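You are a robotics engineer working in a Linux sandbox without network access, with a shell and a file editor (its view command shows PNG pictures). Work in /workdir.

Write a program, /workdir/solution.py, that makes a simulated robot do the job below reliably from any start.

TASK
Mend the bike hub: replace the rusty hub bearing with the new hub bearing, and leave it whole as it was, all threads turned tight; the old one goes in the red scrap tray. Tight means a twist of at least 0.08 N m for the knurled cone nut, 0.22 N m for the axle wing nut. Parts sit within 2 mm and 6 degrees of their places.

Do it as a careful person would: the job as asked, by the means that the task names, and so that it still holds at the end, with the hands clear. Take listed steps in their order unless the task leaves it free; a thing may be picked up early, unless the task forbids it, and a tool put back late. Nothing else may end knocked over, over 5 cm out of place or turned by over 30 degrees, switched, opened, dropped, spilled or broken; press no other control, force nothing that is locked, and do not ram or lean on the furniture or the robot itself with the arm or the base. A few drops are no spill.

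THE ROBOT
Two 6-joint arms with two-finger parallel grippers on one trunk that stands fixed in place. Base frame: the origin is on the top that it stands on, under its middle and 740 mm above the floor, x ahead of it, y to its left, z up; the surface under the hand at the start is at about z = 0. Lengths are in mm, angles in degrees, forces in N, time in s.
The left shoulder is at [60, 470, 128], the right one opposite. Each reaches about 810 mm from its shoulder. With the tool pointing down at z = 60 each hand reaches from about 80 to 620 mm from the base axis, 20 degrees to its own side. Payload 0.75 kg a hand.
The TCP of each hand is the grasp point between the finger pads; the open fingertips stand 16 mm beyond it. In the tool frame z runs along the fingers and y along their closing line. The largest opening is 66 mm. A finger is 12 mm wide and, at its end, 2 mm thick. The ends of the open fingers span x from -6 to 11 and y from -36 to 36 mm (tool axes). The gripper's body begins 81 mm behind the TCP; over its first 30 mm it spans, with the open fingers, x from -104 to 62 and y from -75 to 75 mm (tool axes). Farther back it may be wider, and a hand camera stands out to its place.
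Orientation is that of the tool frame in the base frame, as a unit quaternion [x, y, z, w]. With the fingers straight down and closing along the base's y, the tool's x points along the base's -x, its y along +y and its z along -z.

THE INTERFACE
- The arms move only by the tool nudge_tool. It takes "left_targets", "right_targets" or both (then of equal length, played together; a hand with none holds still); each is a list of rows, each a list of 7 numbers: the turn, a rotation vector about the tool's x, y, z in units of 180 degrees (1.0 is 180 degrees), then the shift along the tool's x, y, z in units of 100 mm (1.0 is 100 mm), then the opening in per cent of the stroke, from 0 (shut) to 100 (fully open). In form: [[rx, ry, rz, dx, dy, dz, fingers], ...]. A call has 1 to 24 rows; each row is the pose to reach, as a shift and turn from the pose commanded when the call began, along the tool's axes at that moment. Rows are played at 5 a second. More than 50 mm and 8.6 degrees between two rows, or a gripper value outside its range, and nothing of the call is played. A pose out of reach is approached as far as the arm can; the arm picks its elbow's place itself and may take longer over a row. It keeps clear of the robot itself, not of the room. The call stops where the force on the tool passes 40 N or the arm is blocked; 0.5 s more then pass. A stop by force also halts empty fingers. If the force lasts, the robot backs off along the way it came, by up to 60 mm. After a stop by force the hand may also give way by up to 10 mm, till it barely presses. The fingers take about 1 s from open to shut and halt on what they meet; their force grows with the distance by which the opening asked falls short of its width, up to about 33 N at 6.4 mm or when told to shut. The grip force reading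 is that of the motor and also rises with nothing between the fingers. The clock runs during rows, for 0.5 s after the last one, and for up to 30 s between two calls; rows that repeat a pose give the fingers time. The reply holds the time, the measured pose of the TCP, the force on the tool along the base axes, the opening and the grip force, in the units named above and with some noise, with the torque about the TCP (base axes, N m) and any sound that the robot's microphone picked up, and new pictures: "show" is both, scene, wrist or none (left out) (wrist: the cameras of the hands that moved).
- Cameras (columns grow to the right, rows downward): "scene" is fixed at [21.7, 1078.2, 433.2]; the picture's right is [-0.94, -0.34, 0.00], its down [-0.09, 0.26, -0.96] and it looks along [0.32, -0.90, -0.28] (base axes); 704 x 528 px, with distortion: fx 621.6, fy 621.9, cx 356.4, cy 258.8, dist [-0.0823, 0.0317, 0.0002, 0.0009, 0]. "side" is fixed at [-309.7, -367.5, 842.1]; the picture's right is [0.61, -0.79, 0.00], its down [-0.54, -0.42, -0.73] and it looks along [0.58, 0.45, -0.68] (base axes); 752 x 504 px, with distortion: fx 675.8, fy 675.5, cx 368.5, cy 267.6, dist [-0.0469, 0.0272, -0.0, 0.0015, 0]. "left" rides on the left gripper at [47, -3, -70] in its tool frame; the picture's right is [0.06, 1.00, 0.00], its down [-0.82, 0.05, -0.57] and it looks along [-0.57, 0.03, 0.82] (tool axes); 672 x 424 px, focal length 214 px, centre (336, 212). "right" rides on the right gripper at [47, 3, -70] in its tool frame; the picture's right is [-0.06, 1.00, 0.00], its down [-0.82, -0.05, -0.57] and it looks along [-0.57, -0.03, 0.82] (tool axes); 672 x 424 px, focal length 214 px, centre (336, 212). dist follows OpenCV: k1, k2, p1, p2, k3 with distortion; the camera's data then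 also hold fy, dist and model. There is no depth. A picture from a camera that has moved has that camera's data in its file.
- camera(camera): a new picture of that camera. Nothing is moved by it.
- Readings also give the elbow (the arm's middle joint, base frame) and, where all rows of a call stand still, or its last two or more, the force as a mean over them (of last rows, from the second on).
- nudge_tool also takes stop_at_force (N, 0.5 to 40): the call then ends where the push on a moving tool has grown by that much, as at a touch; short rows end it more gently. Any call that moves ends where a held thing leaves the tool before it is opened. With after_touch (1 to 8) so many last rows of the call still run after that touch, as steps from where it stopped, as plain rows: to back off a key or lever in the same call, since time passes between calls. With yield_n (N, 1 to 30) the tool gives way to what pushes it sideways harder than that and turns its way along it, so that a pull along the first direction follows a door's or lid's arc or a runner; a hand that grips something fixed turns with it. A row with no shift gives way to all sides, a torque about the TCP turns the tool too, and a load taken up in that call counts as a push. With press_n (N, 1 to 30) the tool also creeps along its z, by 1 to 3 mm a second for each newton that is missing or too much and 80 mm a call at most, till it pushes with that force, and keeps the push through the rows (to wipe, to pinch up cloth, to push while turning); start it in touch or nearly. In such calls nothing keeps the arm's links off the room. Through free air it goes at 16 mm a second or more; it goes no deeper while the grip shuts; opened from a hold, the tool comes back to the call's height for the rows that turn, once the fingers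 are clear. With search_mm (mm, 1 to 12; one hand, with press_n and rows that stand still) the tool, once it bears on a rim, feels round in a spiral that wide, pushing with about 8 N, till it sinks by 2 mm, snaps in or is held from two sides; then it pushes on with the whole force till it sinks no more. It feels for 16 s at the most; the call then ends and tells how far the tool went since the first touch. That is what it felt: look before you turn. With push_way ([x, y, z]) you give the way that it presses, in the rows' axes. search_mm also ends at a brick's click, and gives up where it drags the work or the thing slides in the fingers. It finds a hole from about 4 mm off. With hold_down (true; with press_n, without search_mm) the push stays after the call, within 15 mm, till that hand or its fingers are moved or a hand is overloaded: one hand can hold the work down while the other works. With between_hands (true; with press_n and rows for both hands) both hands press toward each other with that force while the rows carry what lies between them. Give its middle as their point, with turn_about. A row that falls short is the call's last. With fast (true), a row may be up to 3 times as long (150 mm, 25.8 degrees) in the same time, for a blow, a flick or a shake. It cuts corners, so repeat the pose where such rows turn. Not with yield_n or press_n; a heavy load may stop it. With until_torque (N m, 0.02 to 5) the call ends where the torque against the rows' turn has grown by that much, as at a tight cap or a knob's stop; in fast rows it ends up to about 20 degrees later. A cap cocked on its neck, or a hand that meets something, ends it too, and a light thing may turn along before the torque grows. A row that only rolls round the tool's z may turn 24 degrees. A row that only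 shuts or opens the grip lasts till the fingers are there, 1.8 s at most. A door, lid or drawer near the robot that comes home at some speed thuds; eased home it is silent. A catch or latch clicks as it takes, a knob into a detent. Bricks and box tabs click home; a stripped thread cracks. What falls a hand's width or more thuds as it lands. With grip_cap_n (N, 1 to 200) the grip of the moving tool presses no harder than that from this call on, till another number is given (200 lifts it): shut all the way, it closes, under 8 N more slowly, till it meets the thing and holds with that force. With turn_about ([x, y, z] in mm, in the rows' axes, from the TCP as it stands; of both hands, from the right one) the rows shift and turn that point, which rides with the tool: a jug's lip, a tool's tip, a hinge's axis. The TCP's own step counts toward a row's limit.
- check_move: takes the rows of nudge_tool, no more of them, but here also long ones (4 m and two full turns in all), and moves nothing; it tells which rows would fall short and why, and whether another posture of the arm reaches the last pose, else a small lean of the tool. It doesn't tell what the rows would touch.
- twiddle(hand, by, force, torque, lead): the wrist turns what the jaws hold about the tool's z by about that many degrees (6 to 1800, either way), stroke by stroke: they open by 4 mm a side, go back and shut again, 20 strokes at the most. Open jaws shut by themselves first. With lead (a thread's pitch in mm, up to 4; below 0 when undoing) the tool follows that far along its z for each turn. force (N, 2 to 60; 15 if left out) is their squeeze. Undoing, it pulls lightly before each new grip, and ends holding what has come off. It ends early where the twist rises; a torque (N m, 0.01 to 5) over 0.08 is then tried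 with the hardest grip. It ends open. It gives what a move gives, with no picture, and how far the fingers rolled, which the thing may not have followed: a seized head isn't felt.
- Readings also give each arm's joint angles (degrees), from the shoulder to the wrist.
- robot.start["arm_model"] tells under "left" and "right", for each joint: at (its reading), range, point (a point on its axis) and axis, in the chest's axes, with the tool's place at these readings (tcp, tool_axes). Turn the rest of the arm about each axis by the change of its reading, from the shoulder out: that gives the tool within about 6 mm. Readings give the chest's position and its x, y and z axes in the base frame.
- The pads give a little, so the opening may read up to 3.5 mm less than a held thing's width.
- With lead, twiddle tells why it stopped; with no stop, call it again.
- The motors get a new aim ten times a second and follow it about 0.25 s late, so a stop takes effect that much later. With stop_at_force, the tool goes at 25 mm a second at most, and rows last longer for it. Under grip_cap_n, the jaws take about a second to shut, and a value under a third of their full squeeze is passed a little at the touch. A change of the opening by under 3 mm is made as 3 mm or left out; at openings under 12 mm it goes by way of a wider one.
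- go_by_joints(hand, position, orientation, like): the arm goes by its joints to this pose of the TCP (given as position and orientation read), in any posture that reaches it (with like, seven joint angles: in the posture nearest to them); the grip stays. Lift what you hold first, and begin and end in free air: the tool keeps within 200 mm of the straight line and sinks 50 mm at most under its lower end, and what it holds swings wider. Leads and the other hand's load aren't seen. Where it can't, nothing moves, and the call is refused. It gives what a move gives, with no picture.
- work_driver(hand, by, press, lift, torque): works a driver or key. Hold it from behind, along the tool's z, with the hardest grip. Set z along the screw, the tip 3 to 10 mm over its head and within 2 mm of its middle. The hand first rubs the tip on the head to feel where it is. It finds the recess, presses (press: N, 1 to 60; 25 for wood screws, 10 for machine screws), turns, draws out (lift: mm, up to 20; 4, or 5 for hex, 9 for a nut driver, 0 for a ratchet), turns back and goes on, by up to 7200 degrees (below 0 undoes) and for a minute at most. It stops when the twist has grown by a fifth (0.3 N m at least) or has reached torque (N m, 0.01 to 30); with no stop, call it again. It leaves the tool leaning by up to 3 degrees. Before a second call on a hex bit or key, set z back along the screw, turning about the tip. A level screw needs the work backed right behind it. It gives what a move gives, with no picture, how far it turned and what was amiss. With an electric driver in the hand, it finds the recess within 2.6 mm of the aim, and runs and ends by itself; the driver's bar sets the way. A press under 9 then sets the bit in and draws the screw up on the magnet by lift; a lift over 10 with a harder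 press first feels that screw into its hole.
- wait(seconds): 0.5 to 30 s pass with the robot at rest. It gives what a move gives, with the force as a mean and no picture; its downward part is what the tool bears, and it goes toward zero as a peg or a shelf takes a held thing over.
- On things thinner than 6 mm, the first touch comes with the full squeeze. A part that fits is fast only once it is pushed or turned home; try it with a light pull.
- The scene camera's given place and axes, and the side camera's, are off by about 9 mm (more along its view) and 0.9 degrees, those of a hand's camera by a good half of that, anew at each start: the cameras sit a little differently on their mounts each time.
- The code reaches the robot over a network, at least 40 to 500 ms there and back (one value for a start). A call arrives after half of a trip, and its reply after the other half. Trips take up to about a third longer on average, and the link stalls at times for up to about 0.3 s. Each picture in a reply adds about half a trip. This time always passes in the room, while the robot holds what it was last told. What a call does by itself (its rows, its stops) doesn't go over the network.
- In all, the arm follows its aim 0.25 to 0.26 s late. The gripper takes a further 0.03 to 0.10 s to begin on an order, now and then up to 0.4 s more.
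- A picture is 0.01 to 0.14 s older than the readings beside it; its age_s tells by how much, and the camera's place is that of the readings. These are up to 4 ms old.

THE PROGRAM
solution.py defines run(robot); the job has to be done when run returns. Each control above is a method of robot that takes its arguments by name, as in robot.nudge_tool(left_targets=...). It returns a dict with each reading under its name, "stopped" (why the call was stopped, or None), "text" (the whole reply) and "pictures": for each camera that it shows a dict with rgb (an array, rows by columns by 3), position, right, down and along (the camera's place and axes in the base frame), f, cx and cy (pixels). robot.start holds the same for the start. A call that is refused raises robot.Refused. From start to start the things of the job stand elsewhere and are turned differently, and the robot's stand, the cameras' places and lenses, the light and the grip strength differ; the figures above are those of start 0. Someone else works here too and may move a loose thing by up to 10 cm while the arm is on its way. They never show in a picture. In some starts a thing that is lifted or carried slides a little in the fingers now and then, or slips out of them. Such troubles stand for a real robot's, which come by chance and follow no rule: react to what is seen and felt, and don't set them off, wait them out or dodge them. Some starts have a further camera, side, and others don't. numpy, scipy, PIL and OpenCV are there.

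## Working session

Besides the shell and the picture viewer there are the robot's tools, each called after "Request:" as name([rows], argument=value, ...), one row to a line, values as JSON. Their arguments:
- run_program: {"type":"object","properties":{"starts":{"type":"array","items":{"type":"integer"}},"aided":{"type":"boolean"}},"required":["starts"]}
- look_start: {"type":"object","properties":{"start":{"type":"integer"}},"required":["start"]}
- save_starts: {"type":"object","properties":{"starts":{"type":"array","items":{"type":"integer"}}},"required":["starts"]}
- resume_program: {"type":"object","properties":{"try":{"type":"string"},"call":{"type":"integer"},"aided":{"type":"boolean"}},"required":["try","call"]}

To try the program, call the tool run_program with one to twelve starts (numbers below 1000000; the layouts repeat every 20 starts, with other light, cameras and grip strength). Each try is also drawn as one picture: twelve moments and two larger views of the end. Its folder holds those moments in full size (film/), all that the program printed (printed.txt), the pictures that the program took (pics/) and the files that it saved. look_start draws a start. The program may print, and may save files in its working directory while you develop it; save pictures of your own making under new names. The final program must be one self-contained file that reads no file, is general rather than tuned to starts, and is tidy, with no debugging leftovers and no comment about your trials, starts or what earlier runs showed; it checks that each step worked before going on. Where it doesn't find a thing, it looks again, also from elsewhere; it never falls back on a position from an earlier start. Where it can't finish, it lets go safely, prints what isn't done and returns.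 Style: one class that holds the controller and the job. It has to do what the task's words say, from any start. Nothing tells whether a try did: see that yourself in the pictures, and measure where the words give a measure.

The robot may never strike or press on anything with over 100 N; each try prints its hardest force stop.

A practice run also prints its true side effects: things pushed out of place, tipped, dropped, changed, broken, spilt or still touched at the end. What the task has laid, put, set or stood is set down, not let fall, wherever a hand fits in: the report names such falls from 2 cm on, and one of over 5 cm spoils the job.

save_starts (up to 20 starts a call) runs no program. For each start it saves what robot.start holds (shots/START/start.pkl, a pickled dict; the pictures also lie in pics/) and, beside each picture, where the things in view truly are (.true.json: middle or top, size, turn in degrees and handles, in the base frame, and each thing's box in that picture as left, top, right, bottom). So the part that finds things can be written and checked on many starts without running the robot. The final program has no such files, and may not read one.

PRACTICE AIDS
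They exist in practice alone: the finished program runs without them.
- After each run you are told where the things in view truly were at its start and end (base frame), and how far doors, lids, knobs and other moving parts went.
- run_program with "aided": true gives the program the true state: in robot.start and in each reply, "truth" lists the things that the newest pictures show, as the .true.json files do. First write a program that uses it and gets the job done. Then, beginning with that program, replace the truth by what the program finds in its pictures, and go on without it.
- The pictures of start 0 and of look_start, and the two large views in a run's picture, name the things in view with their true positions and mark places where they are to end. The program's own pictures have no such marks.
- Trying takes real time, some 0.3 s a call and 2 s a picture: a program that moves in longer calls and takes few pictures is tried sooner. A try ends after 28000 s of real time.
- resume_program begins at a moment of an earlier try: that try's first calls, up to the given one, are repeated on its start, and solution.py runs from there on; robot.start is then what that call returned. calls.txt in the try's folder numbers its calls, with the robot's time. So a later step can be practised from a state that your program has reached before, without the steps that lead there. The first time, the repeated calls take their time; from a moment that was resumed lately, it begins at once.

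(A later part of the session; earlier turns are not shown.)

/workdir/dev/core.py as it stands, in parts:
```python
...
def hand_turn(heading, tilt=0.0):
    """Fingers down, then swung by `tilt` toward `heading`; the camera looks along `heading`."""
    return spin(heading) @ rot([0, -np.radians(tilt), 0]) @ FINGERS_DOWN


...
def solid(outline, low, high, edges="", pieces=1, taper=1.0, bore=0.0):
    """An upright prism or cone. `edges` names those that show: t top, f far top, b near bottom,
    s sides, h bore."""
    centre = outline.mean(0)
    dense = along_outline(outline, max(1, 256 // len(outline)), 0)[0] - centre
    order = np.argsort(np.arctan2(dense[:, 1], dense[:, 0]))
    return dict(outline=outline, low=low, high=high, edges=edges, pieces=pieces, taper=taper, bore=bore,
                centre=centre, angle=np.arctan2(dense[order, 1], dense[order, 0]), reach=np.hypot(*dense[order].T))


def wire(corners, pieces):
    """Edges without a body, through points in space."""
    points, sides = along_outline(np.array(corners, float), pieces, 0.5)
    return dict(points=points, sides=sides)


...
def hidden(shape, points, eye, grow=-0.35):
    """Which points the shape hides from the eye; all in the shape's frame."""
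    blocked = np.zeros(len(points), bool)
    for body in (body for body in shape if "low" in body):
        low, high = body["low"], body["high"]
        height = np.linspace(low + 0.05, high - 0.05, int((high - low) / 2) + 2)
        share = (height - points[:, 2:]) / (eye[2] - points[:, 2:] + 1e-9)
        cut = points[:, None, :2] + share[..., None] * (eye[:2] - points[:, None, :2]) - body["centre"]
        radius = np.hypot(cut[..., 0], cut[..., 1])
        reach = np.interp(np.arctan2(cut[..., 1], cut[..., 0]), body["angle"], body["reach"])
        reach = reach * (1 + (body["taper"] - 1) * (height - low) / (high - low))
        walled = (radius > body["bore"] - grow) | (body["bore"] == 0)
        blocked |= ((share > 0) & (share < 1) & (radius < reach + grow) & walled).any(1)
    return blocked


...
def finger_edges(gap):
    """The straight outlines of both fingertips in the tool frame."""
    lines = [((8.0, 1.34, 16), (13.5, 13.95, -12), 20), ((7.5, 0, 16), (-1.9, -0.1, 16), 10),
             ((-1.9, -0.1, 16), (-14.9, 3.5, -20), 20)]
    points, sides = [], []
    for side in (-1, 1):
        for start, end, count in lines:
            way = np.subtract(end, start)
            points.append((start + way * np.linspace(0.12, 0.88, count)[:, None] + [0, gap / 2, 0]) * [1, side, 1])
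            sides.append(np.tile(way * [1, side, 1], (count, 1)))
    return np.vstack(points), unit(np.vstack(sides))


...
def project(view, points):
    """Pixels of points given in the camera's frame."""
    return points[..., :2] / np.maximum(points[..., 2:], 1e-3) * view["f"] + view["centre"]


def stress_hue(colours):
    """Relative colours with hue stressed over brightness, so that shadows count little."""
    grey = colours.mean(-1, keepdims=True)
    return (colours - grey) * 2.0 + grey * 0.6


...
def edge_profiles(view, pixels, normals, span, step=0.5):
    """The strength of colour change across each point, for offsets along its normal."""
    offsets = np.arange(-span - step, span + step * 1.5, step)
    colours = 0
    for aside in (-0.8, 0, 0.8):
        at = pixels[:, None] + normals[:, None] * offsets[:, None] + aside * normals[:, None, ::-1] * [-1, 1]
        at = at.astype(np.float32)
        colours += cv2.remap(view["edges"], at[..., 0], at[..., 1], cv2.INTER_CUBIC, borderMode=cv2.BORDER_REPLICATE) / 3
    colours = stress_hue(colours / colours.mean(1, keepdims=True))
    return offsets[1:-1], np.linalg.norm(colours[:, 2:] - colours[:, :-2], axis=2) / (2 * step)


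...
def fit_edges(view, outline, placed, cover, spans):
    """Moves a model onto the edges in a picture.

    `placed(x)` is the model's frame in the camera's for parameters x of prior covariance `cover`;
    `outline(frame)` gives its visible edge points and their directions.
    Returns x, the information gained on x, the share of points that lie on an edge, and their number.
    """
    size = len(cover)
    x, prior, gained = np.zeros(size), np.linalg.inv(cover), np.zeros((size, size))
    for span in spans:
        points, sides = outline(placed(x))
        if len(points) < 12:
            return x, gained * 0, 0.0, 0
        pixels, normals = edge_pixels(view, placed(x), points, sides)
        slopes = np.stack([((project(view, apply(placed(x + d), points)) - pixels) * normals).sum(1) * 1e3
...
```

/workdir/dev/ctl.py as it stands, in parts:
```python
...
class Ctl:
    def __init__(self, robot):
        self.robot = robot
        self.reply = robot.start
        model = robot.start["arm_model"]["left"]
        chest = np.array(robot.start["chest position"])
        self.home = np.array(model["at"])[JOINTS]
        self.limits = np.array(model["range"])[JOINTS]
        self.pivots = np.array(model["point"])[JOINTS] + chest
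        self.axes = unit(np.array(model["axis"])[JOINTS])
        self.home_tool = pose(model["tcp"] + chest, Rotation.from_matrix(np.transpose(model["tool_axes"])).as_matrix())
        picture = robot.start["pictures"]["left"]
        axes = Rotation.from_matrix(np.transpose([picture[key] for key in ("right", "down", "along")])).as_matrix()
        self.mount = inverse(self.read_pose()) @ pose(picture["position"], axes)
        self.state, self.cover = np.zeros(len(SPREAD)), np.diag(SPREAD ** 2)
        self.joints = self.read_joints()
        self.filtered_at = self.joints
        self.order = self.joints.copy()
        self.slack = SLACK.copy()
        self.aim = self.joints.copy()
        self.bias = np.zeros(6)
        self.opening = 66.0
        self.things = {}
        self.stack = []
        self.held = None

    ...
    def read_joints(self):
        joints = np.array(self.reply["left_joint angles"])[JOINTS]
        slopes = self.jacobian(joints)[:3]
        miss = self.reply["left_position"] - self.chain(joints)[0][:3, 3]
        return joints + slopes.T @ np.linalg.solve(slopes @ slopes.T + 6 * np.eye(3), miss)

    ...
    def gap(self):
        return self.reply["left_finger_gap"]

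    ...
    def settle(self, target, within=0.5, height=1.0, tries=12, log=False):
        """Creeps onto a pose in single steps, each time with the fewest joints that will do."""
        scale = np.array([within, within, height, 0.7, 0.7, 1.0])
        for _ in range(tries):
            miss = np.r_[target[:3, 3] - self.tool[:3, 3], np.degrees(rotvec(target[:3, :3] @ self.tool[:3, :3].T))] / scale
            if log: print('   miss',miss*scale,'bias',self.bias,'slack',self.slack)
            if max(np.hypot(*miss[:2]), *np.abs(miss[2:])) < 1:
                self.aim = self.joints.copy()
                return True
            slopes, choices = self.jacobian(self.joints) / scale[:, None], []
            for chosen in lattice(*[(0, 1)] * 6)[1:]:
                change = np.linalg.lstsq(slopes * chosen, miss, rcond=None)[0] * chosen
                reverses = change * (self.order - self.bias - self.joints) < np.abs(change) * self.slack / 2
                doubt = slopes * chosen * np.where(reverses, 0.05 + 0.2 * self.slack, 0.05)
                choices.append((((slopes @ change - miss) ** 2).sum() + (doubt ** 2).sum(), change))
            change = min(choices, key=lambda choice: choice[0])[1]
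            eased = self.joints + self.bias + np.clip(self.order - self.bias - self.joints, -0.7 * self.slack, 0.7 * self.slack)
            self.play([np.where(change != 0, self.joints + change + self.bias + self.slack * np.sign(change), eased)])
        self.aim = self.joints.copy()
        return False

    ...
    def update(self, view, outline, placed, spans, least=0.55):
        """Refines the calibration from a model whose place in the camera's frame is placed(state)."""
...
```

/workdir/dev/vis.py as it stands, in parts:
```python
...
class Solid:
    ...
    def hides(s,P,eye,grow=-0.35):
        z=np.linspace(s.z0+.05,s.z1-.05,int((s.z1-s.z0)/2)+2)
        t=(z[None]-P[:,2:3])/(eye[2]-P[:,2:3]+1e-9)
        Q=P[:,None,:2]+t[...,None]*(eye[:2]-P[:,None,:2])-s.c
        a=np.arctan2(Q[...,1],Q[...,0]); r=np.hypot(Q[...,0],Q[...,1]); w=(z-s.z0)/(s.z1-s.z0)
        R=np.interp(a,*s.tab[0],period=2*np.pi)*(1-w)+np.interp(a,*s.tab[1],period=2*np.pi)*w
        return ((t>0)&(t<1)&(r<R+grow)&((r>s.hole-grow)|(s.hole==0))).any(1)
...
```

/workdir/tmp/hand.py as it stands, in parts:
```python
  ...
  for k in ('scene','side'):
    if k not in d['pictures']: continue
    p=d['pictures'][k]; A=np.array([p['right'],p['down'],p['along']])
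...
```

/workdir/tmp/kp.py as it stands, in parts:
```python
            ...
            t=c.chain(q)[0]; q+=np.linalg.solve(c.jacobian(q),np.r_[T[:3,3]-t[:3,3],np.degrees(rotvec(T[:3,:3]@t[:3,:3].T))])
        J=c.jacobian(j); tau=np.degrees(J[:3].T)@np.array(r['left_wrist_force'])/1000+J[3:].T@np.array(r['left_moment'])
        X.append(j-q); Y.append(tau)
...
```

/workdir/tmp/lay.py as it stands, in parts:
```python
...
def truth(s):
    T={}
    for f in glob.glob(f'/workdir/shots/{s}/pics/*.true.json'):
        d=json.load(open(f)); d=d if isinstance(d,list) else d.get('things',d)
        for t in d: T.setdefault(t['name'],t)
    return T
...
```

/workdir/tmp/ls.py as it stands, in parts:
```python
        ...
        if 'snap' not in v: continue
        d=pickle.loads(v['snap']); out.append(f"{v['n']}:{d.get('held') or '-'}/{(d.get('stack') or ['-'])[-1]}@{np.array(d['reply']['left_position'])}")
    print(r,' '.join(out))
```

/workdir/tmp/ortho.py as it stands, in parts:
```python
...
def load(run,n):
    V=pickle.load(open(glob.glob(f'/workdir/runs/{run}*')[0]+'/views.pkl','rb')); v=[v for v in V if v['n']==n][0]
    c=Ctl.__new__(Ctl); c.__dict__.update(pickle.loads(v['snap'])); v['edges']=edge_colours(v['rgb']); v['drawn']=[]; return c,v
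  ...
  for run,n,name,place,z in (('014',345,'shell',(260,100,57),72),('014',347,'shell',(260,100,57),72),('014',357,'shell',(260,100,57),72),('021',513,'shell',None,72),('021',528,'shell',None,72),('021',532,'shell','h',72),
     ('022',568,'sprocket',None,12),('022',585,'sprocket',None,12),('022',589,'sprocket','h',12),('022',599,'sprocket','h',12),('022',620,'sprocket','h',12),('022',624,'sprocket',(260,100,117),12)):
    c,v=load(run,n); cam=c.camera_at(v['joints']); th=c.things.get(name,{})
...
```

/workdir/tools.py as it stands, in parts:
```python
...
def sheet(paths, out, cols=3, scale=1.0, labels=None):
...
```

View /workdir/tmp/a.png

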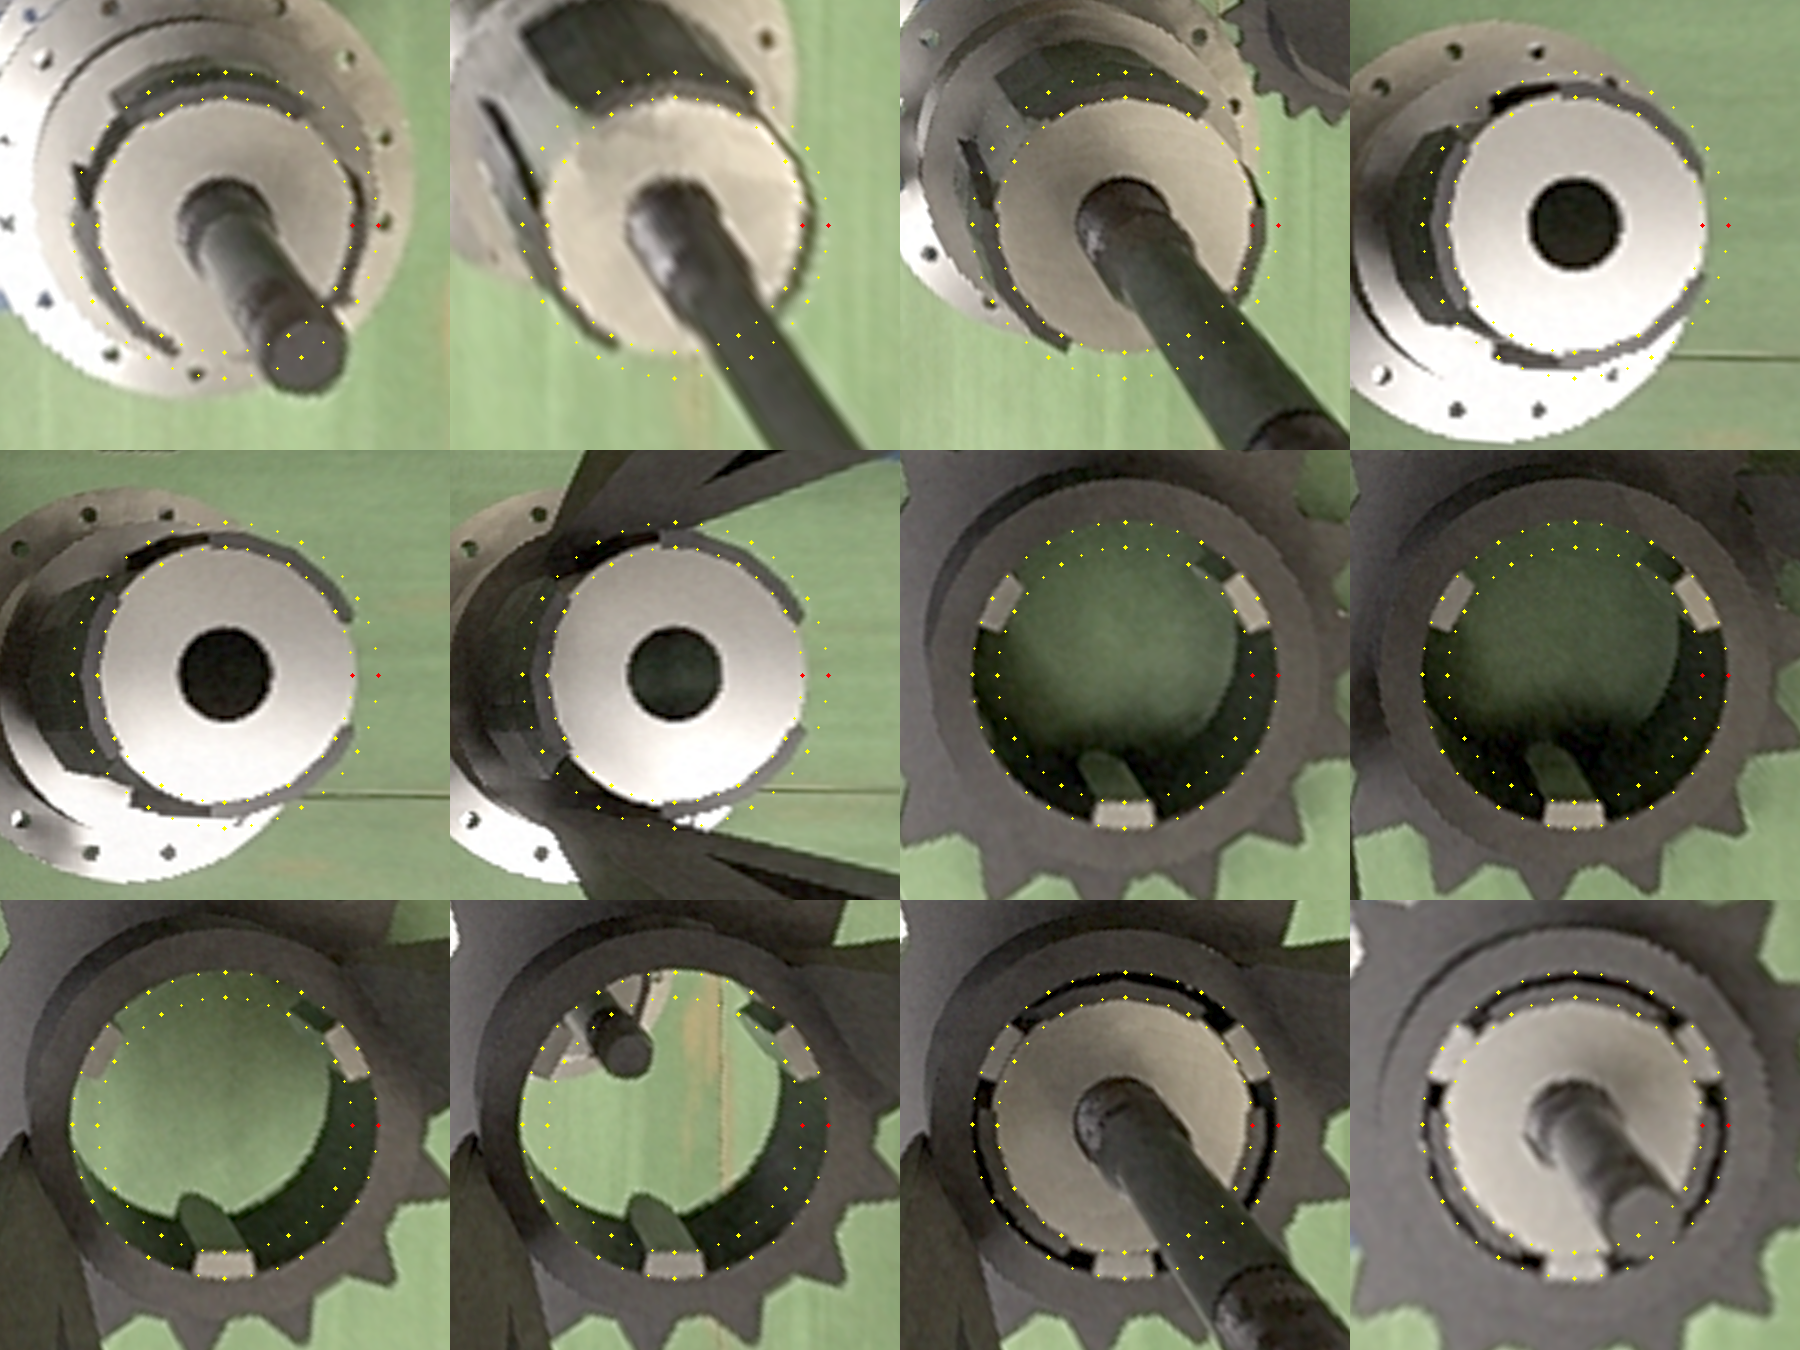

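```bash
mkdir -p /workdir/dev && cd /workdir && cat > dev/job.py <<'E'
"""Replaces the bearing of a bike hub that stands upright on its axle.

The left arm does all the work. Its hand camera fits edge models of the parts to find them and, with a
Kalman filter, to calibrate the arm at the hub. Lengths are in mm, angles in degrees.
"""
from types import SimpleNamespace

import cv2
import numpy as np
from scipy import ndimage
from scipy.spatial.transform import Rotation

# ---------------------------------------------------------------- rigid motions

UP = np.array([0.0, 0.0, 1.0])
FINGERS_DOWN = np.diag([-1.0, 1.0, -1.0])


def rot(vector):
    return cv2.Rodrigues(np.asarray(vector, float))[0]


def rotvec(matrix):
    return Rotation.from_matrix(matrix[:3, :3]).as_rotvec()


def pose(place=(0, 0, 0), turn=None):
    frame = np.eye(4)
    frame[:3, 3] = place
    if turn is not None:
        frame[:3, :3] = turn
    return frame


def inverse(frame):
    return pose(-frame[:3, :3].T @ frame[:3, 3], frame[:3, :3].T)


def apply(frame, points):
    return np.asarray(points, float) @ frame[:3, :3].T + frame[:3, 3]


def nudge(step):
    """A small motion: a shift and a rotation vector."""
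    return pose(step[:3], rot(np.radians(step[3:6])))


def step_of(frame):
    return np.r_[frame[:3, 3], np.degrees(rotvec(frame))]


def miss_of(frame, target):
    return np.r_[target[:3, 3] - frame[:3, 3], np.degrees(rotvec(target[:3, :3] @ frame[:3, :3].T))]


def spin(degrees):
    return rot(UP * np.radians(degrees))


def upright(x, y, z=0.0, turn=0.0):
    return pose((x, y, z), spin(turn))


def raised(frame, by):
    return pose(frame[:3, 3] + UP * by, frame[:3, :3])


def hand_turn(heading, tilt=0.0):
    """Fingers down, then swung by `tilt` toward `heading`; the camera looks along `heading`."""
    return spin(heading) @ rot([0, -np.radians(tilt), 0]) @ FINGERS_DOWN


def turn_of(frame):
    """The turn of a part, or the heading of the hand."""
    return np.degrees(np.arctan2(-frame[0, 1], frame[1, 1]))


def tilt_of(frame):
    return np.degrees(np.arccos(min(abs(frame[2, 2]), 1)))


def wrap(angle, period=360.0):
    return (angle + period / 2) % period - period / 2


def unit(vectors):
    return vectors / (np.linalg.norm(vectors, axis=-1, keepdims=True) + 1e-12)


def lattice(*ranges):
    return np.stack(np.meshgrid(*ranges, indexing="ij"), -1).reshape(-1, len(ranges))


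def around(reach, step):
    return np.arange(-int(reach / step), int(reach / step) + 1) * float(step)


# ---------------------------------------------------------------- shapes

def polar(radius, degrees, height):
    angle = np.radians(degrees)
    return np.stack(np.broadcast_arrays(radius * np.cos(angle), radius * np.sin(angle), height), -1)


def ring(radius, count=48, centre=(0, 0)):
    return polar(radius, np.arange(count) * 360 / count, 0)[:, :2] + centre


def oblong(half_x, half_y, centre=(0, 0)):
    return np.array([[1, 1], [-1, 1], [-1, -1], [1, -1]]) * [half_x, half_y] + np.array(centre, float)


def toothed(count, root, tip, root_share, tip_share):
    share = np.tile([-root_share, -tip_share, tip_share, root_share], count)
    return polar(np.tile([root, tip, tip, root], count), (np.repeat(np.arange(count), 4) + share) * 360 / count, 0)[:, :2]


def along_outline(outline, pieces, phase):
    side = np.roll(outline, -1, 0) - outline
    share = (np.arange(pieces) + phase) / pieces
    points = outline[:, None] + side[:, None] * share[:, None]
    return points.reshape(-1, outline.shape[1]), np.repeat(side, pieces, 0)


def solid(outline, low, high, edges="", pieces=1, taper=1.0, bore=0.0):
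    """An upright prism or cone. `edges` names those that show: t top, f far top, b near bottom,
    s sides, h bore."""
    centre = outline.mean(0)
    dense = along_outline(outline, max(1, 256 // len(outline)), 0)[0] - centre
    angle = np.arctan2(dense[:, 1], dense[:, 0])
    order = np.argsort(angle)
    return dict(outline=outline, low=low, high=high, edges=edges, pieces=pieces, taper=taper, bore=bore,
                centre=centre, angle=angle[order], reach=np.hypot(*dense[order].T))


def wire(corners, pieces, closed=True):
    """Edges without a body, through points in space."""
    points, sides = along_outline(np.array(corners, float), pieces, 0.5)
    count = len(points) if closed else -pieces
    return dict(points=points[:count], sides=sides[:count])


def moved(shape, turn, height):
    """The shape turned about its axis and raised."""
    frame = upright(0, 0, height, turn)
    return [dict(points=apply(frame, body["points"]), sides=body["sides"] @ frame[:3, :3].T) if "points" in body else
            solid(body["outline"] @ frame[:2, :2].T, body["low"] + height, body["high"] + height,
                  body["edges"], body["pieces"], body["taper"], body["bore"]) for body in shape]


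def body_edges(body, eye):
    """Points on the edges of a body, their directions and whether they face the eye."""
    if "points" in body:
        return [(body["points"], body["sides"], np.ones(len(body["points"]), bool))]
    found = []
    centre, low, high = body["centre"], body["low"], body["high"]
    radius = body["reach"].max()
    slope = radius * (body["taper"] - 1) / (high - low)
    for kind in body["edges"]:
        if kind == "s":
            away, count = eye[:2] - centre, body["pieces"] * 4
            half = np.arccos(np.clip((radius + slope * (eye[2] - low)) / (np.hypot(*away) + 1e-9), -1, 1))
            height = low + (high - low) * (np.arange(count) + 0.5) / count
            for angle in np.degrees(np.arctan2(away[1], away[0]) + np.array([half, -half])):
                points = polar(radius + slope * (height - low), angle, height) + [*centre, 0]
                found.append((points, np.tile(polar(slope, angle, 1), (count, 1)), np.full(count, half > 0.2)))
            continue
        height = low if kind == "b" else high
        outline = centre + (body["outline"] - centre) * (1 if kind == "b" else body["taper"])
        if kind == "h":
            outline = ring(body["bore"], 32)
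        points, sides = along_outline(outline, body["pieces"] if len(outline) not in (32, 48) else 1, 0.5)
        facing = ((eye[:2] - points) * unit(sides[:, ::-1] * [1, -1])).sum(1) > slope * (eye[2] - height)
        shown = {"b": facing, "f": ~facing}.get(kind, np.ones(len(points), bool))
        found.append((np.c_[points, np.full(len(points), height)], np.c_[sides, np.zeros(len(points))], shown))
    return found


def hidden(shape, points, eye, grow=-0.35):
    """Which points the shape hides from the eye; all in the shape's frame."""
    blocked = np.zeros(len(points), bool)
    for body in (body for body in shape if "low" in body):
        low, high = body["low"], body["high"]
        height = np.linspace(low + 0.05, high - 0.05, int((high - low) / 2) + 2)
        share = (height - points[:, 2:]) / (eye[2] - points[:, 2:] + 1e-9)
        cut = points[:, None, :2] + share[..., None] * (eye[:2] - points[:, None, :2]) - body["centre"]
        radius = np.hypot(cut[..., 0], cut[..., 1])
        reach = np.interp(np.arctan2(cut[..., 1], cut[..., 0]), body["angle"], body["reach"])
        reach = reach * (1 + (body["taper"] - 1) * (height - low) / (high - low))
        walled = (radius > body["bore"] - grow) | (body["bore"] == 0)
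        blocked |= ((share > 0) & (share < 1) & (radius < reach + grow) & walled).any(1)
    return blocked


def shape_edges(shape, eye):
    found = [edge for body in shape for edge in body_edges(body, eye)]
    points, sides, shown = (np.concatenate(column) for column in zip(*found))
    points, sides = points[shown], unit(sides[shown])
    shown = ~hidden(shape, points, eye)
    return points[shown], sides[shown]


def finger_edges(gap):
    """The straight outlines of both fingertips in the tool frame."""
    lines = [((8.0, 1.34, 16), (13.5, 13.95, -12), 20), ((7.5, 0, 16), (-1.9, -0.1, 16), 10),
             ((-1.9, -0.1, 16), (-14.9, 3.5, -20), 20)]
    points, sides = [], []
    for side in (-1, 1):
        for start, end, count in lines:
            way = np.subtract(end, start)
            points.append((start + way * np.linspace(0.12, 0.88, count)[:, None] + [0, gap / 2, 0]) * [1, side, 1])
            sides.append(np.tile(way * [1, side, 1], (count, 1)))
    return np.vstack(points), unit(np.vstack(sides))


def hand_points(gap):
    """Points over the hand in the tool frame: rail, bracket, camera, wrist and fingers."""
    boxes = [(-42, 28, 76, -62, -102), (-106, -40, 25, -92, -140), (30, 64, 16, -64, -98), (-35, 35, 35, -110, -240)]
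    points = [lattice(np.linspace(back, front, 5), np.linspace(-side, side, side // 9 + 2), np.linspace(near, far, 3))
              for back, front, side, near, far in boxes]
    for z, back, front, thick in ((16, -3, 9, 3), (2, -8, 11, 9), (-12, -13, 14, 15), (-30, -21, 18, 24), (-48, -29, 22, 34)):
        points.append(lattice((back, front), np.outer((-1, 1), (gap / 2, gap / 2 + thick)).ravel(), (z,)))
    return np.vstack(points)


# ---------------------------------------------------------------- the hub

AXLE_TIP = 165.0
STAND = [solid(oblong(35, 54.8), 0, 8, "fb", 20), solid(oblong(19.8, 27.3), 8, 33.3),
         *(solid(ring(6.3, 6, centre), 8, 12.8, "t", 2) for centre in oblong(23, 43)),
         solid(ring(8.8), 33.3, 55), solid(ring(4.7), 55, 128, "s", 4), solid(ring(5), 128, 138),
         solid(ring(3.7), 138, 163.5, "s", 3), solid(ring(3.7), 163.5, AXLE_TIP, "f", taper=0.8)]
SHELL = [solid(ring(19), 0, 5), solid(ring(28.2), 5, 8.1, "t"), solid(ring(14), 8.1, 49.6),
         solid(ring(28.2), 49.6, 52.65, "t"), solid(ring(19), 52.65, 60), solid(ring(14.15), 60, 72, "th", bore=5.4)]
RIBS = [wire(polar(np.array([14.2, 16, 16]), middle + end, np.array([71.5, 71.5, 61])), 4, closed=False)
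        for middle in (90, 210, 330) for end in (-37, 37)]
SPROCKET_BOSS = solid(ring(21.8), 3.5, 12, "th", bore=17.13)
LUGS = [wire(polar(np.array([17.2, 14.6, 14.6, 17.2]), middle + np.array([-11, -13, 13, 11]), 12), 4, closed=False)
        for middle in (30, 150, 270)]
WING_BODY = solid(ring(8.63), 0, 10.3, "th", taper=0.915, bore=4.15)
WINGS = [body for side in (-1, 1) for body in (
    wire(np.array([(7.4, 2.2, 10.3), (17.85, 2.2, 19), (17.85, -2.2, 19), (7.4, -2.2, 10.3)]) * [side, 1, 1], 5),
    solid(oblong(2.5, 2.2, (side * 10.5, 0)), 3, 10.8), solid(oblong(5, 2.2, (side * 18, 0)), 8, 15))]


def part(label, seat, size, tip, width, opening, paint, shape, plain=None, turn_steps=(), grips=(0, 15), stops=(168,),
         pitch=0.0, entry=0.0, stroke=0.0, twist=0.0):
    """A part of the hub.

    seat: its height on the axle; size: radius and height; tip: height of the fingertips over its bottom;
    width, opening: finger gap on it and round it; paint: colour, radius and height of a ring on its top;
    shape, plain: its model with and without what depends on its turn; turn_steps: spans and steps in which
    its turn is sought; grips: first and step of the headings that suit it; stops: heights at which it is
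    aimed on its way down. Nuts have a pitch, the height at which the thread takes, the hand's stroke and
    the twist to tighten with.
    """
    return SimpleNamespace(label=label, seat=seat, radius=size[0], height=size[1], tip=tip, width=width,
                           opening=opening, paint=paint, shape=shape, plain=plain or shape, turn_steps=turn_steps,
                           grips=grips, stops=stops, pitch=pitch, entry=entry, stroke=stroke, twist=twist)


PARTS = dict(
    old=part("rusty bearing", 55, (14.3, 9), 1.0, 28.2, 46, ("rust", 12, 9),
             [solid(ring(14.3), 0, 9, "bsfh", bore=5.2)]),
    new=part("new bearing", 55, (14.3, 9), 1.5, 28.2, 44, ("blue", 10.1, 9),
             [solid(ring(14.3), 0, 8.9, bore=5), solid(ring(11.95), 8.9, 9, "th", bore=8.23)]),
    shell=part("hub shell", 57, (28.2, 72), 61.5, 33.2, 50, ("grey", 10, 72), SHELL + RIBS, SHELL,
               turn_steps=((120, 3),), grips=(30, 60)),
    sprocket=part("sprocket", 117, (34.5, 12), 4.8, 41.8, 58, ("grey", 19.5, 12),
                  [solid(toothed(16, 29.06, 34.45, 0.34, 0.05), 0, 3.5, "fb", 2, bore=17.13), SPROCKET_BOSS] + LUGS,
                  [solid(ring(34.5), 0, 3.5, bore=17.13), SPROCKET_BOSS],
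                  turn_steps=((22.5, 2.5), (360, 22.5)), stops=(133,)),
    cone=part("cone nut", 129, (19.7, 15), 4.8, 28.8, 44, ("gold", 10, 15),
              [solid(ring(19.72), 0, 2.2, "fb"), solid(ring(14.85), 2.2, 15, "th", bore=5.14)],
              stops=(168, 141), pitch=1.0, entry=135, stroke=320, twist=0.24),
    spacer=part("spacer", 144, (10.8, 12), 2.5, 20.4, 38, ("grey", 7.8, 12),
                [solid(ring(10.75), 0, 12, "bsf", bore=4.5)]),
    wing=part("wing nut", 156, (23, 19), 2.5, 15.2, 60, ("grey", 6, 10.3), [WING_BODY] + WINGS, [WING_BODY],
              turn_steps=((180, 5),), grips=(0, 180), pitch=1.25, entry=164, stroke=180, twist=0.42))
OVER_BEARING = ["shell", "sprocket", "cone", "spacer", "wing"]
BEARING_STEP = 136.0
TRAY = SimpleNamespace(half=np.array([70, 55]), rim=25, floor=4)

# ---------------------------------------------------------------- pictures


def project(view, points):
    """Pixels of points given in the camera's frame."""
    return points[..., :2] / np.maximum(points[..., 2:], 1e-3) * view.f + view.centre


def sample(view, mask, points):
    """A mask at points given in the camera's frame; what is out of sight counts as unset."""
    column, row = np.moveaxis(np.clip(project(view, points) + 0.5, 0, np.array(mask.shape[::-1]) - 1).astype(int), -1, 0)
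    return (mask & view.clear)[row, column] & (points[..., 2] > 10)


def colour_masks(rgb):
    """Sorts the pixels by their colour, measured against that of the green table."""
    level = np.log(cv2.GaussianBlur(rgb.astype(np.float32), (0, 0), 0.8) + 6)
    over_red, over_blue = level[..., 1] - level[..., 0], level[..., 1] - level[..., 2]
    green = (over_red > 0.08) & (over_blue > 0.2)
    if green.any():
        over_red, over_blue = over_red - np.median(over_red[green]), over_blue - np.median(over_blue[green])
    table = (over_red > -0.15) & (over_red < 0.2) & (over_blue > -0.17) & (over_blue < 0.3)
    return dict(table=table, grey=~table & (np.hypot(over_red + 0.26, over_blue + 0.22) < 0.2), blue=over_blue < -0.4,
                gold=(over_red < -0.3) & (over_blue > 0.2), red=(over_red < -0.75) & (over_blue < 0.1),
                rust=(over_red < -0.36) & (over_red > -0.85) & (np.abs(over_blue) < 0.3))


def stress_hue(colours):
    """Relative colours with hue stressed over brightness, so that shadows count little."""
    grey = colours.mean(-1, keepdims=True)
    return (colours - grey) * 2.0 + grey * 0.6


def make_view(picture, joints, gap):
    soft = cv2.GaussianBlur(picture["rgb"].astype(np.float32) + 12, (0, 0), 0.6)
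    softer = cv2.GaussianBlur(stress_hue(np.log(soft)), (0, 0), 1.0)
    return SimpleNamespace(soft=soft, slopes=[cv2.Sobel(softer, -1, 1 - k, k) / 8 for k in (0, 1)],
                           colours=colour_masks(picture["rgb"]), f=picture["f"], joints=joints, gap=gap,
                           centre=np.array([picture["cx"], picture["cy"]]) - 0.5)


def edge_profiles(view, pixels, normals, span, step=0.5):
    """The strength of colour change across each point, for offsets along its normal."""
    offsets = np.arange(-span - step, span + step * 1.5, step)
    colours = 0
    for aside in (-0.8, 0, 0.8):
        at = pixels[:, None] + normals[:, None] * offsets[:, None] + aside * normals[:, None, ::-1] * [-1, 1]
        colours += cv2.remap(view.soft, at.astype(np.float32), None, cv2.INTER_CUBIC, borderMode=cv2.BORDER_REPLICATE)
    colours = stress_hue(colours / colours.mean(1, keepdims=True))
    return offsets[1:-1], np.linalg.norm(colours[:, 2:] - colours[:, :-2], axis=2) / (2 * step)


def edge_pixels(view, frame, points, sides):
    pixels = project(view, apply(frame, points))
    return pixels, unit((project(view, apply(frame, points + sides * 0.1)) - pixels)[:, ::-1] * [1, -1])


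def fit_edges(view, outline, frame, cover, guess=None, spans=(4, 3, 2)):
    """Moves a model onto the edges in a picture.

    The model is expected at `frame` in the camera's frame, with covariance `cover`; `outline(frame)` gives
    its visible edge points and their directions. Returns the step from there, the information gained on
    it and the share of points that lie on an edge.
    """
    step = np.zeros(6) if guess is None else step_of(inverse(frame) @ guess)
    prior, gained = np.linalg.inv(cover), np.zeros((6, 6))
    for span in spans + (None,):
        points, sides = outline(frame @ nudge(step))
        if len(points) < 12:
            return step, gained, 0.0
        pixels, normals = edge_pixels(view, frame @ nudge(step), points, sides)
        offsets, strength = edge_profiles(view, pixels, normals, span or 2)
        if span is None:
            matched = (np.abs(offsets[strength.argmax(1)]) <= 1) & (strength.max(1) > 0.05)
            view.drawn.append((pixels, matched))  # DEV
            return step, gained, matched.mean()
        slopes = np.stack([((project(view, apply(frame @ nudge(step + d), points)) - pixels) * normals).sum(1) * 1e3
                           for d in np.eye(6) * 1e-3], 1)
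        appeal = (strength ** 3 / (strength ** 2 + 0.15 ** 2) / (strength.max(1, keepdims=True) + 1e-6)) ** 2
        move = np.zeros(6)
        for width in np.geomspace(span * 0.6, max(span * 0.2, 0.6), 8):
            weight = appeal * np.exp(-0.5 * ((offsets - (slopes @ move)[:, None]) / width) ** 2)
            total = weight.sum(1) + 1e-9
            trust = total / (total + 0.5) / (width * 1.5) ** 2
            gained = slopes.T @ (slopes * trust[:, None])
            move = np.linalg.solve(gained + prior, slopes.T @ (trust * (weight @ offsets) / total) - prior @ step)
        step = step + move


def best_placing(view, outline, frames, shifts):
    """Of all frames and shifts, both in the camera's frame, the pair that puts a model best on the edges."""
    best, top = frames[0], 0.0
    for frame in frames:
        points, sides = outline(frame)
        if len(points) < 12:
            continue
        normals = edge_pixels(view, frame, points, sides)[1].astype(np.float32)
        at = project(view, apply(frame, points) + shifts[:, None]).astype(np.float32)
        across = sum(cv2.remap(view.slopes[k], at, None, cv2.INTER_LINEAR) * normals[:, k, None] for k in (0, 1))
        score = np.minimum(np.linalg.norm(across, axis=2), 0.15).mean(1)
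        if score.max() > top:
            best, top = pose(shifts[score.argmax()]) @ frame, score.max()
    return best


# ---------------------------------------------------------------- the robot

JOINTS = [0, 1, 3, 4, 5, 6]
SLACK = np.array([0.15, 0.65, 0.35, 0.18, 0.25, 0.15])
ROLL_END = 162.0
RIGHT_HAND_REST = np.array([300.0, -470.0, 325.0])
SURVEY_PLACES = [(160, 160), (170, 320), (300, 40), (150, -20), (320, 200), (250, -150)]
SURVEY_HEIGHT = 330.0
CRUISE_HEIGHT = 197.0

# The filter's state: joint offsets, joint sag, camera mount, arm base, the hub's x, y and turn, and a rest
# that holds only near the present posture.
OFFSET, SAG, MOUNT, BASE, HUB, LOCAL = (slice(*ends) for ends in ((0, 6), (6, 12), (12, 18), (18, 24), (24, 27), (27, 33)))
SPREAD = np.r_[[1.5] * 6, 0.01, 0.3, 0.4, 1, 1, 0.01, 7, 7, 7, 0.6, 0.6, 0.6, 0.1, 0.1, 4, 0.3, 0.3, 0.01,
               20, 20, 4, 0.8, 0.8, 0.8, 0.15, 0.15, 0.15]

# The map of heights over the table: first cell, cell size and cell count along x, y and z.
MAP_START, MAP_STEP, MAP_SIZE = np.array([-140, -400, 0]), np.array([4, 4, 8]), (180, 240, 36)
MAP_CELLS = (lattice(np.arange(MAP_SIZE[0]), np.arange(MAP_SIZE[1])) * MAP_STEP[:2] + MAP_START[:2]).reshape(*MAP_SIZE[:2], 2)
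TRUNK = [((0, 0), 46, 85)] + [((-0.5 * (top - 100), 0), 28, top) for top in range(120, 300, 30)]


class HubMender:
    """Controls the left arm and does the job. A step that fails raises RuntimeError and is tried again."""

    def __init__(self, robot):
        self.robot, self.reply = robot, robot.start
        model, chest = robot.start["arm_model"]["left"], np.array(robot.start["chest position"])
        self.home = np.array(model["at"])[JOINTS]
        self.limits = np.array(model["range"])[JOINTS]
        self.pivots = np.array(model["point"])[JOINTS] + chest
        self.axes = unit(np.array(model["axis"])[JOINTS])
        self.home_tool = pose(model["tcp"] + chest, Rotation.from_matrix(np.transpose(model["tool_axes"])).as_matrix())
        picture = robot.start["pictures"]["left"]
        axes = Rotation.from_matrix(np.transpose([picture[key] for key in ("right", "down", "along")])).as_matrix()
        self.given_mount = inverse(self.read_pose("left")) @ pose(picture["position"], axes)
        self.state, self.cover = np.zeros(len(SPREAD)), np.diag(SPREAD ** 2)
        self.joints = self.filtered_at = self.read_joints()
        self.slack, self.opening = SLACK.copy(), 66.0
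        self.resync()
        self.stack = {name: PARTS[name].seat for name in ["old"] + OVER_BEARING}
        self.turns, self.loose, self.tight = {}, {}, set()
        self.held = self.grasp = self.first_grasp = self.tray = self.heights = None
        self.idle_twist = 0.05

    # ------------------------------------------------------------ arm model

    def chain(self, joints):
        """The tool's pose as the robot reads it, with each joint's pivot and axis."""
        turn, shift, pivots, axes = np.eye(3), np.zeros(3), [], []
        for pivot, axis, angle in zip(self.pivots, self.axes, np.radians(joints - self.home)):
            pivots.append(turn @ pivot + shift)
            axes.append(turn @ axis)
            local = rot(axes[-1] * angle)
            turn, shift = local @ turn, local @ (shift - pivots[-1]) + pivots[-1]
        return pose(shift, turn) @ self.home_tool, np.array(pivots), np.array(axes)

    def jacobian(self, joints):
        tool, pivots, axes = self.chain(joints)
        return np.vstack([np.radians(np.cross(axes, tool[:3, 3] - pivots).T), axes.T])

    def weight_torques(self, joints):
        tool, pivots, axes = self.chain(joints)
        centres = np.array([(pivots[1] + pivots[2]) / 2, (pivots[2] + pivots[4]) / 2, apply(tool, (-8, 0, -120))])
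        weights = np.array([0.8, 0.7, 0.9]) * 9.81e-3 * (np.arange(6)[:, None] <= [1, 2, 5])
        return ((np.cross(centres - pivots[:, None], -UP) * axes[:, None]).sum(2) * weights).sum(1)

    def tool_at(self, joints, state=None):
        """Where the tool truly is at these joint readings."""
        state = self.state if state is None else state
        tool = nudge(state[BASE]) @ self.chain(joints + state[OFFSET] + state[SAG] * self.weight_torques(joints))[0]
        return pose(tool[:3, 3] + state[LOCAL][:3], rot(np.radians(state[LOCAL][3:])) @ tool[:3, :3])

    def mount(self, state=None):
        return self.given_mount @ nudge((self.state if state is None else state)[MOUNT])

    def in_camera(self, view, frame=None, state=None):
        """A frame of the room as the camera of a view sees it."""
        room = inverse(self.tool_at(view.joints, state) @ self.mount(state))
        return room if frame is None else room @ frame

    def solve(self, target, joints):
        joints = np.array(joints, float)
        for _ in range(30):
            miss = miss_of(self.tool_at(joints), target)
            if np.abs(miss).max() < 0.02:
                inside = (joints > self.limits[:, 0] + 3).all() and (joints < self.limits[:, 1] - 3).all()
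                return joints if inside and joints[2] > 10 and abs(joints[3]) < 85 and joints[4] > 12 else None
            change = np.linalg.lstsq(self.jacobian(joints), miss, rcond=None)[0]
            joints += change * min(1, 20 / (np.abs(change).max() + 1e-9))
        return None

    def outward(self, place):
        """The heading from the shoulder to a place; there the wrist is in the middle of its roll."""
        return np.degrees(np.arctan2(*(place[:2] - self.pivots[0][:2])[::-1]))

    def reach(self, target):
        outward = self.outward(target[:3, 3])
        roll = wrap(turn_of(target) - outward)
        for seed in (roll, roll - 360 * np.sign(roll)):
            joints = self.solve(target, [-outward, 10, 70, 0, 70, seed])
            if joints is not None:
                return joints
        return None

    # ------------------------------------------------------------ readings

    def read_pose(self, hand):
        return pose(self.reply[f"{hand}_position"], Rotation.from_quat(self.reply[f"{hand}_orientation"]).as_matrix())

    def read_joints(self):
        """The joint readings, made finer by the reading of the tool's place."""
        joints = np.array(self.reply["left_joint angles"])[JOINTS]
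        slopes = self.jacobian(joints)[:3]
        miss = self.reply["left_position"] - self.chain(joints)[0][:3, 3]
        return joints + slopes.T @ np.linalg.solve(slopes @ slopes.T + 6 * np.eye(3), miss)

    @property
    def tool(self):
        return self.tool_at(self.joints)

    @property
    def gap(self):
        return self.reply["left_finger_gap"]

    @property
    def axle(self):
        return self.state[HUB][:2]

    @property
    def held_height(self):
        return (self.tool @ self.grasp)[2, 3]

    # ------------------------------------------------------------ motion

    def resync(self):
        self.order, self.aim, self.bias = self.joints.copy(), self.joints.copy(), np.zeros(6)

    def play(self, orders, opening=None, free=True, **options):
        """Plays joint orders as rows. In free air, learns each joint's offset and dead band on the way."""
        self.opening = self.opening if opening is None else opening
        fine = [self.order]
        for order in orders:
            step = step_of(inverse(self.chain(fine[-1])[0]) @ self.chain(order)[0])
            rolls = np.abs(order - fine[-1])[:5].max() < 1e-6
            count = int(max(np.linalg.norm(step[:3]) / 44, np.abs(order - fine[-1])[5] / 23 if rolls
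                            else np.linalg.norm(step[3:]) / 8)) + 1
            fine += list(np.linspace(fine[-1], order, count + 1)[1:])
        for first in range(1, len(fine), 24):
            piece, expected, way = fine[first:first + 24], self.joints, np.zeros(6)
            steps = [step_of(inverse(self.chain(self.order)[0]) @ self.chain(order)[0]) for order in piece]
            rows = [[*(step[3:] / 180), *(step[:3] / 100), self.opening / 66 * 100] for step in steps]
            self.reply = self.robot.nudge_tool(left_targets=rows, **options)
            self.joints, self.order = self.read_joints(), piece[-1]
            if self.reply["stopped"] or "short" in self.reply["text"]:
                self.resync()
                return False
        if free:
            for order in piece:
                dragged = np.clip(expected, order - self.bias - self.slack, order - self.bias + self.slack)
                expected, way = dragged, np.where(np.abs(dragged - expected) > 0.01, np.sign(dragged - expected), way)
            lag = np.clip(expected - self.joints, -0.7, 0.7)
            self.bias = np.clip(self.bias + 0.9 * lag, -2, 2)
            self.slack = np.clip(self.slack + 0.06 * lag * way, SLACK / 2, SLACK * 2)
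        return True

    def line(self, target, start, pace=30.0):
        """Joint angles along the straight way from a posture to a pose."""
        first = self.tool_at(start)
        way = miss_of(first, target)
        count = int(max(np.linalg.norm(way[:3]) / pace, np.linalg.norm(way[3:]) / 6)) + 1
        path = [start]
        for step in np.outer(np.arange(1, count + 1) / count, way):
            path.append(self.solve(pose(first[:3, 3] + step[:3], rot(np.radians(step[3:])) @ first[:3, :3]), path[-1]))
            if path[-1] is None:
                raise RuntimeError("a pose is out of reach")
        return path[1:]

    def follow(self, path, **options):
        """Plays a path, leading each joint by its dead band."""
        ways = np.clip(np.diff([self.aim] + path, axis=0) / 0.03, -1, 1)
        self.aim = path[-1]
        orders = [joints + self.bias + self.slack * way for joints, way in zip(path, ways)]
        return self.play(orders + orders[-1:], **options)

    def go(self, target, pace=30.0, **options):
        return self.follow(self.line(target, self.aim, pace), **options)

    def rise(self, by, pace=15.0, **options):
        self.aim = self.joints.copy()
        return self.go(raised(self.tool, by), pace, **options)

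    def cruise_height(self):
        """The height of the tool at which it and its load pass over the hub."""
        return CRUISE_HEIGHT + max(18, np.linalg.norm(self.grasp[:3, 3]) if self.held else 0)

    def travel(self, target, opening=None):
        """Goes up, across and down to a pose."""
        end, high = self.reach(target), self.cruise_height()
        if end is None:
            raise RuntimeError("a pose is out of reach")
        up, down = ([joints] + (self.line(raised(frame, high - frame[2, 3]), joints) if frame[2, 3] < high - 4 else [])
                    for joints, frame in ((self.joints, self.tool), (end, target)))
        dense = np.linspace(up[-1], down[-1], 9)
        steps = np.array([miss_of(self.chain(a)[0], self.chain(b)[0]) for a, b in zip(dense, dense[1:])])
        count = int(8 * max(np.linalg.norm(steps[:, :3], axis=1).max() / 36, np.linalg.norm(steps[:, 3:], axis=1).max() / 7.5)) + 1
        across = [joints + np.linalg.solve(self.jacobian(joints), [0, 0, max(high - 4 - self.tool_at(joints)[2, 3], 0), 0, 0, 0])
                  for joints in np.linspace(up[-1], down[-1], count + 1)[1:-1]]
        self.aim = self.joints.copy()
        if not self.follow(up[1:] + across + down[::-1], opening=opening):
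            raise RuntimeError("the arm was stopped on its way")

    def settle(self, target, within=1.0, height=1.0, tries=6):
        """Creeps onto a pose in single steps, each time with the fewest joints that will do."""
        scale = np.array([within, within, height, 0.8, 0.8, 1.5])
        for attempt in range(tries + 1):
            miss = miss_of(self.tool, target) / scale
            self.aim = self.joints.copy()
            if max(np.hypot(*miss[:2]), *np.abs(miss[2:])) < 1 + 0.12 * attempt:
                return True
            if attempt == tries:
                return False
            slopes, choices = self.jacobian(self.joints) / scale[:, None], []
            lead = self.order - self.bias - self.joints
            for chosen in lattice(*[(0, 1)] * 6)[1:]:
                change = np.linalg.lstsq(slopes * chosen, miss, rcond=None)[0] * chosen
                reverses = change * lead < np.abs(change) * self.slack / 2
                doubt = slopes * chosen * np.where(reverses, 0.05 + 0.2 * self.slack, 0.05)
                choices.append((((slopes @ change - miss) ** 2).sum() + (doubt ** 2).sum(), change))
            change = min(choices, key=lambda choice: choice[0])[1]
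            eased = np.clip(lead, -0.7 * self.slack, 0.7 * self.slack)
            self.play([self.joints + self.bias + np.where(change != 0, change + self.slack * np.sign(change), eased)])

    def fingers(self, opening):
        self.play([self.order], opening, free=False)

    def let_go(self, opening):
        """Takes the push off and opens the fingers."""
        self.aim = self.joints.copy()
        self.follow([self.joints], opening=opening, free=False)
        if self.gap < opening - 4:
            self.fingers(opening)
        self.held = None

    def roll(self, angle, rise=0.0, **options):
        count = int(np.ceil(abs(angle) / 22.5))
        change = np.linalg.solve(self.jacobian(self.joints), [0, 0, rise, 0, 0, 0]) * (np.arange(6) < 5)
        self.aim = self.aim + change + [0, 0, 0, 0, 0, angle]
        orders = [self.order + [0, 0, 0, 0, 0, angle * (k + 1) / count] for k in range(count)]
        if rise:
            orders = orders[:count // 2] + [order + change for order in [self.order, *orders][count // 2:]]
        return self.play(orders, free=False, **options)

    def clear_right_hand(self):
        hand = self.read_pose("right")
        way = hand[:3, :3].T @ (RIGHT_HAND_REST - hand[:3, 3])
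        if np.linalg.norm(way) > 60:
            shifts = np.linspace(0, way, min(int(np.linalg.norm(way) / 40) + 2, 25))[1:]
            self.robot.nudge_tool(right_targets=[[0, 0, 0, *(shift / 100), 100] for shift in shifts])

    # ------------------------------------------------------------ seeing

    def look(self):
        self.play([self.order], free=False, show="wrist")
        kept = np.exp(-np.abs((self.joints - self.filtered_at) / [20, 20, 20, 20, 20, 90]).sum())
        fade = np.ones(len(SPREAD))
        fade[LOCAL] = kept
        self.state, self.cover = self.state * fade, self.cover * np.outer(fade, fade)
        self.cover[LOCAL, LOCAL] += np.diag(SPREAD[LOCAL] ** 2) * (1.05 - kept ** 2)
        self.filtered_at = self.joints
        return self.last_view()

    def last_view(self):
        """The newest picture, with the pixels that the fingers leave clear."""
        view = make_view(self.reply["pictures"]["left"], self.joints, self.gap)
        covered = np.zeros(view.soft.shape[:2], np.uint8)
        corners = np.array([(8, 1.3, 16), (7.5, 0, 16), (-1.9, 0, 16), (-27, 7, -55), (-27, 40, -55), (19, 27, -40), (17, 5, -40)])
        for side in (-1, 1):
            points = apply(inverse(self.mount()), (corners + [0, view.gap / 2, 0]) * [1, side, 1])
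            cv2.fillConvexPoly(covered, cv2.convexHull(np.clip(project(view, points), -5e3, 5e3).astype(np.int32)), 1)
        covered[[0, -1]] = covered[:, [0, -1]] = 1
        view.clear = cv2.dilate(covered, np.ones((7, 7), np.uint8)) == 0
        return view

    def outline(self, view, shape, screens=()):
        """A function from a frame in the camera's to the edges of a shape there that nothing hides."""
        def edges(frame):
            points, sides = shape_edges(shape, inverse(frame)[:3, 3])
            shown = sample(view, view.clear, apply(frame, points))
            for screen, screen_frame in screens:
                back = inverse(screen_frame)
                shown &= ~hidden(screen, apply(back @ frame, points), back[:3, 3], 1.0)
            return points[shown], sides[shown]
        return edges

    def calibrate(self, view, outline, placed, guess=None, spans=(5, 3, 2)):
        """Updates the filter from a model whose frame in the camera's is placed(state)."""
        frame = placed(self.state)
        slopes = np.stack([step_of(inverse(frame) @ placed(self.state + d)) * 1e3 for d in np.eye(len(SPREAD)) * 1e-3], 1)
        cover = slopes @ self.cover @ slopes.T
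        step, gained, share = fit_edges(view, outline, frame, cover, guess, spans)
        self.note("calibrate", step, share)
        if share < 0.6:
            return False
        gain = self.cover @ slopes.T @ np.linalg.inv(cover)
        self.state = self.state + gain @ step
        self.cover = self.cover - gain @ (cover - np.linalg.inv(gained + np.linalg.inv(cover))) @ gain.T
        return True

    def see_fingers(self, view, reach=0):
        edges = finger_edges(view.gap)
        shifts = lattice(around(reach, 1), around(reach, 1), around(reach, 1.5))
        guess = best_placing(view, lambda frame: edges, [inverse(self.mount())], shifts)
        return self.calibrate(view, lambda frame: edges, lambda state: inverse(self.mount(state)), guess)

    def hub_frame(self, state=None):
        x, y, turn = (self.state if state is None else state)[HUB]
        return upright(x, y, 0, turn)

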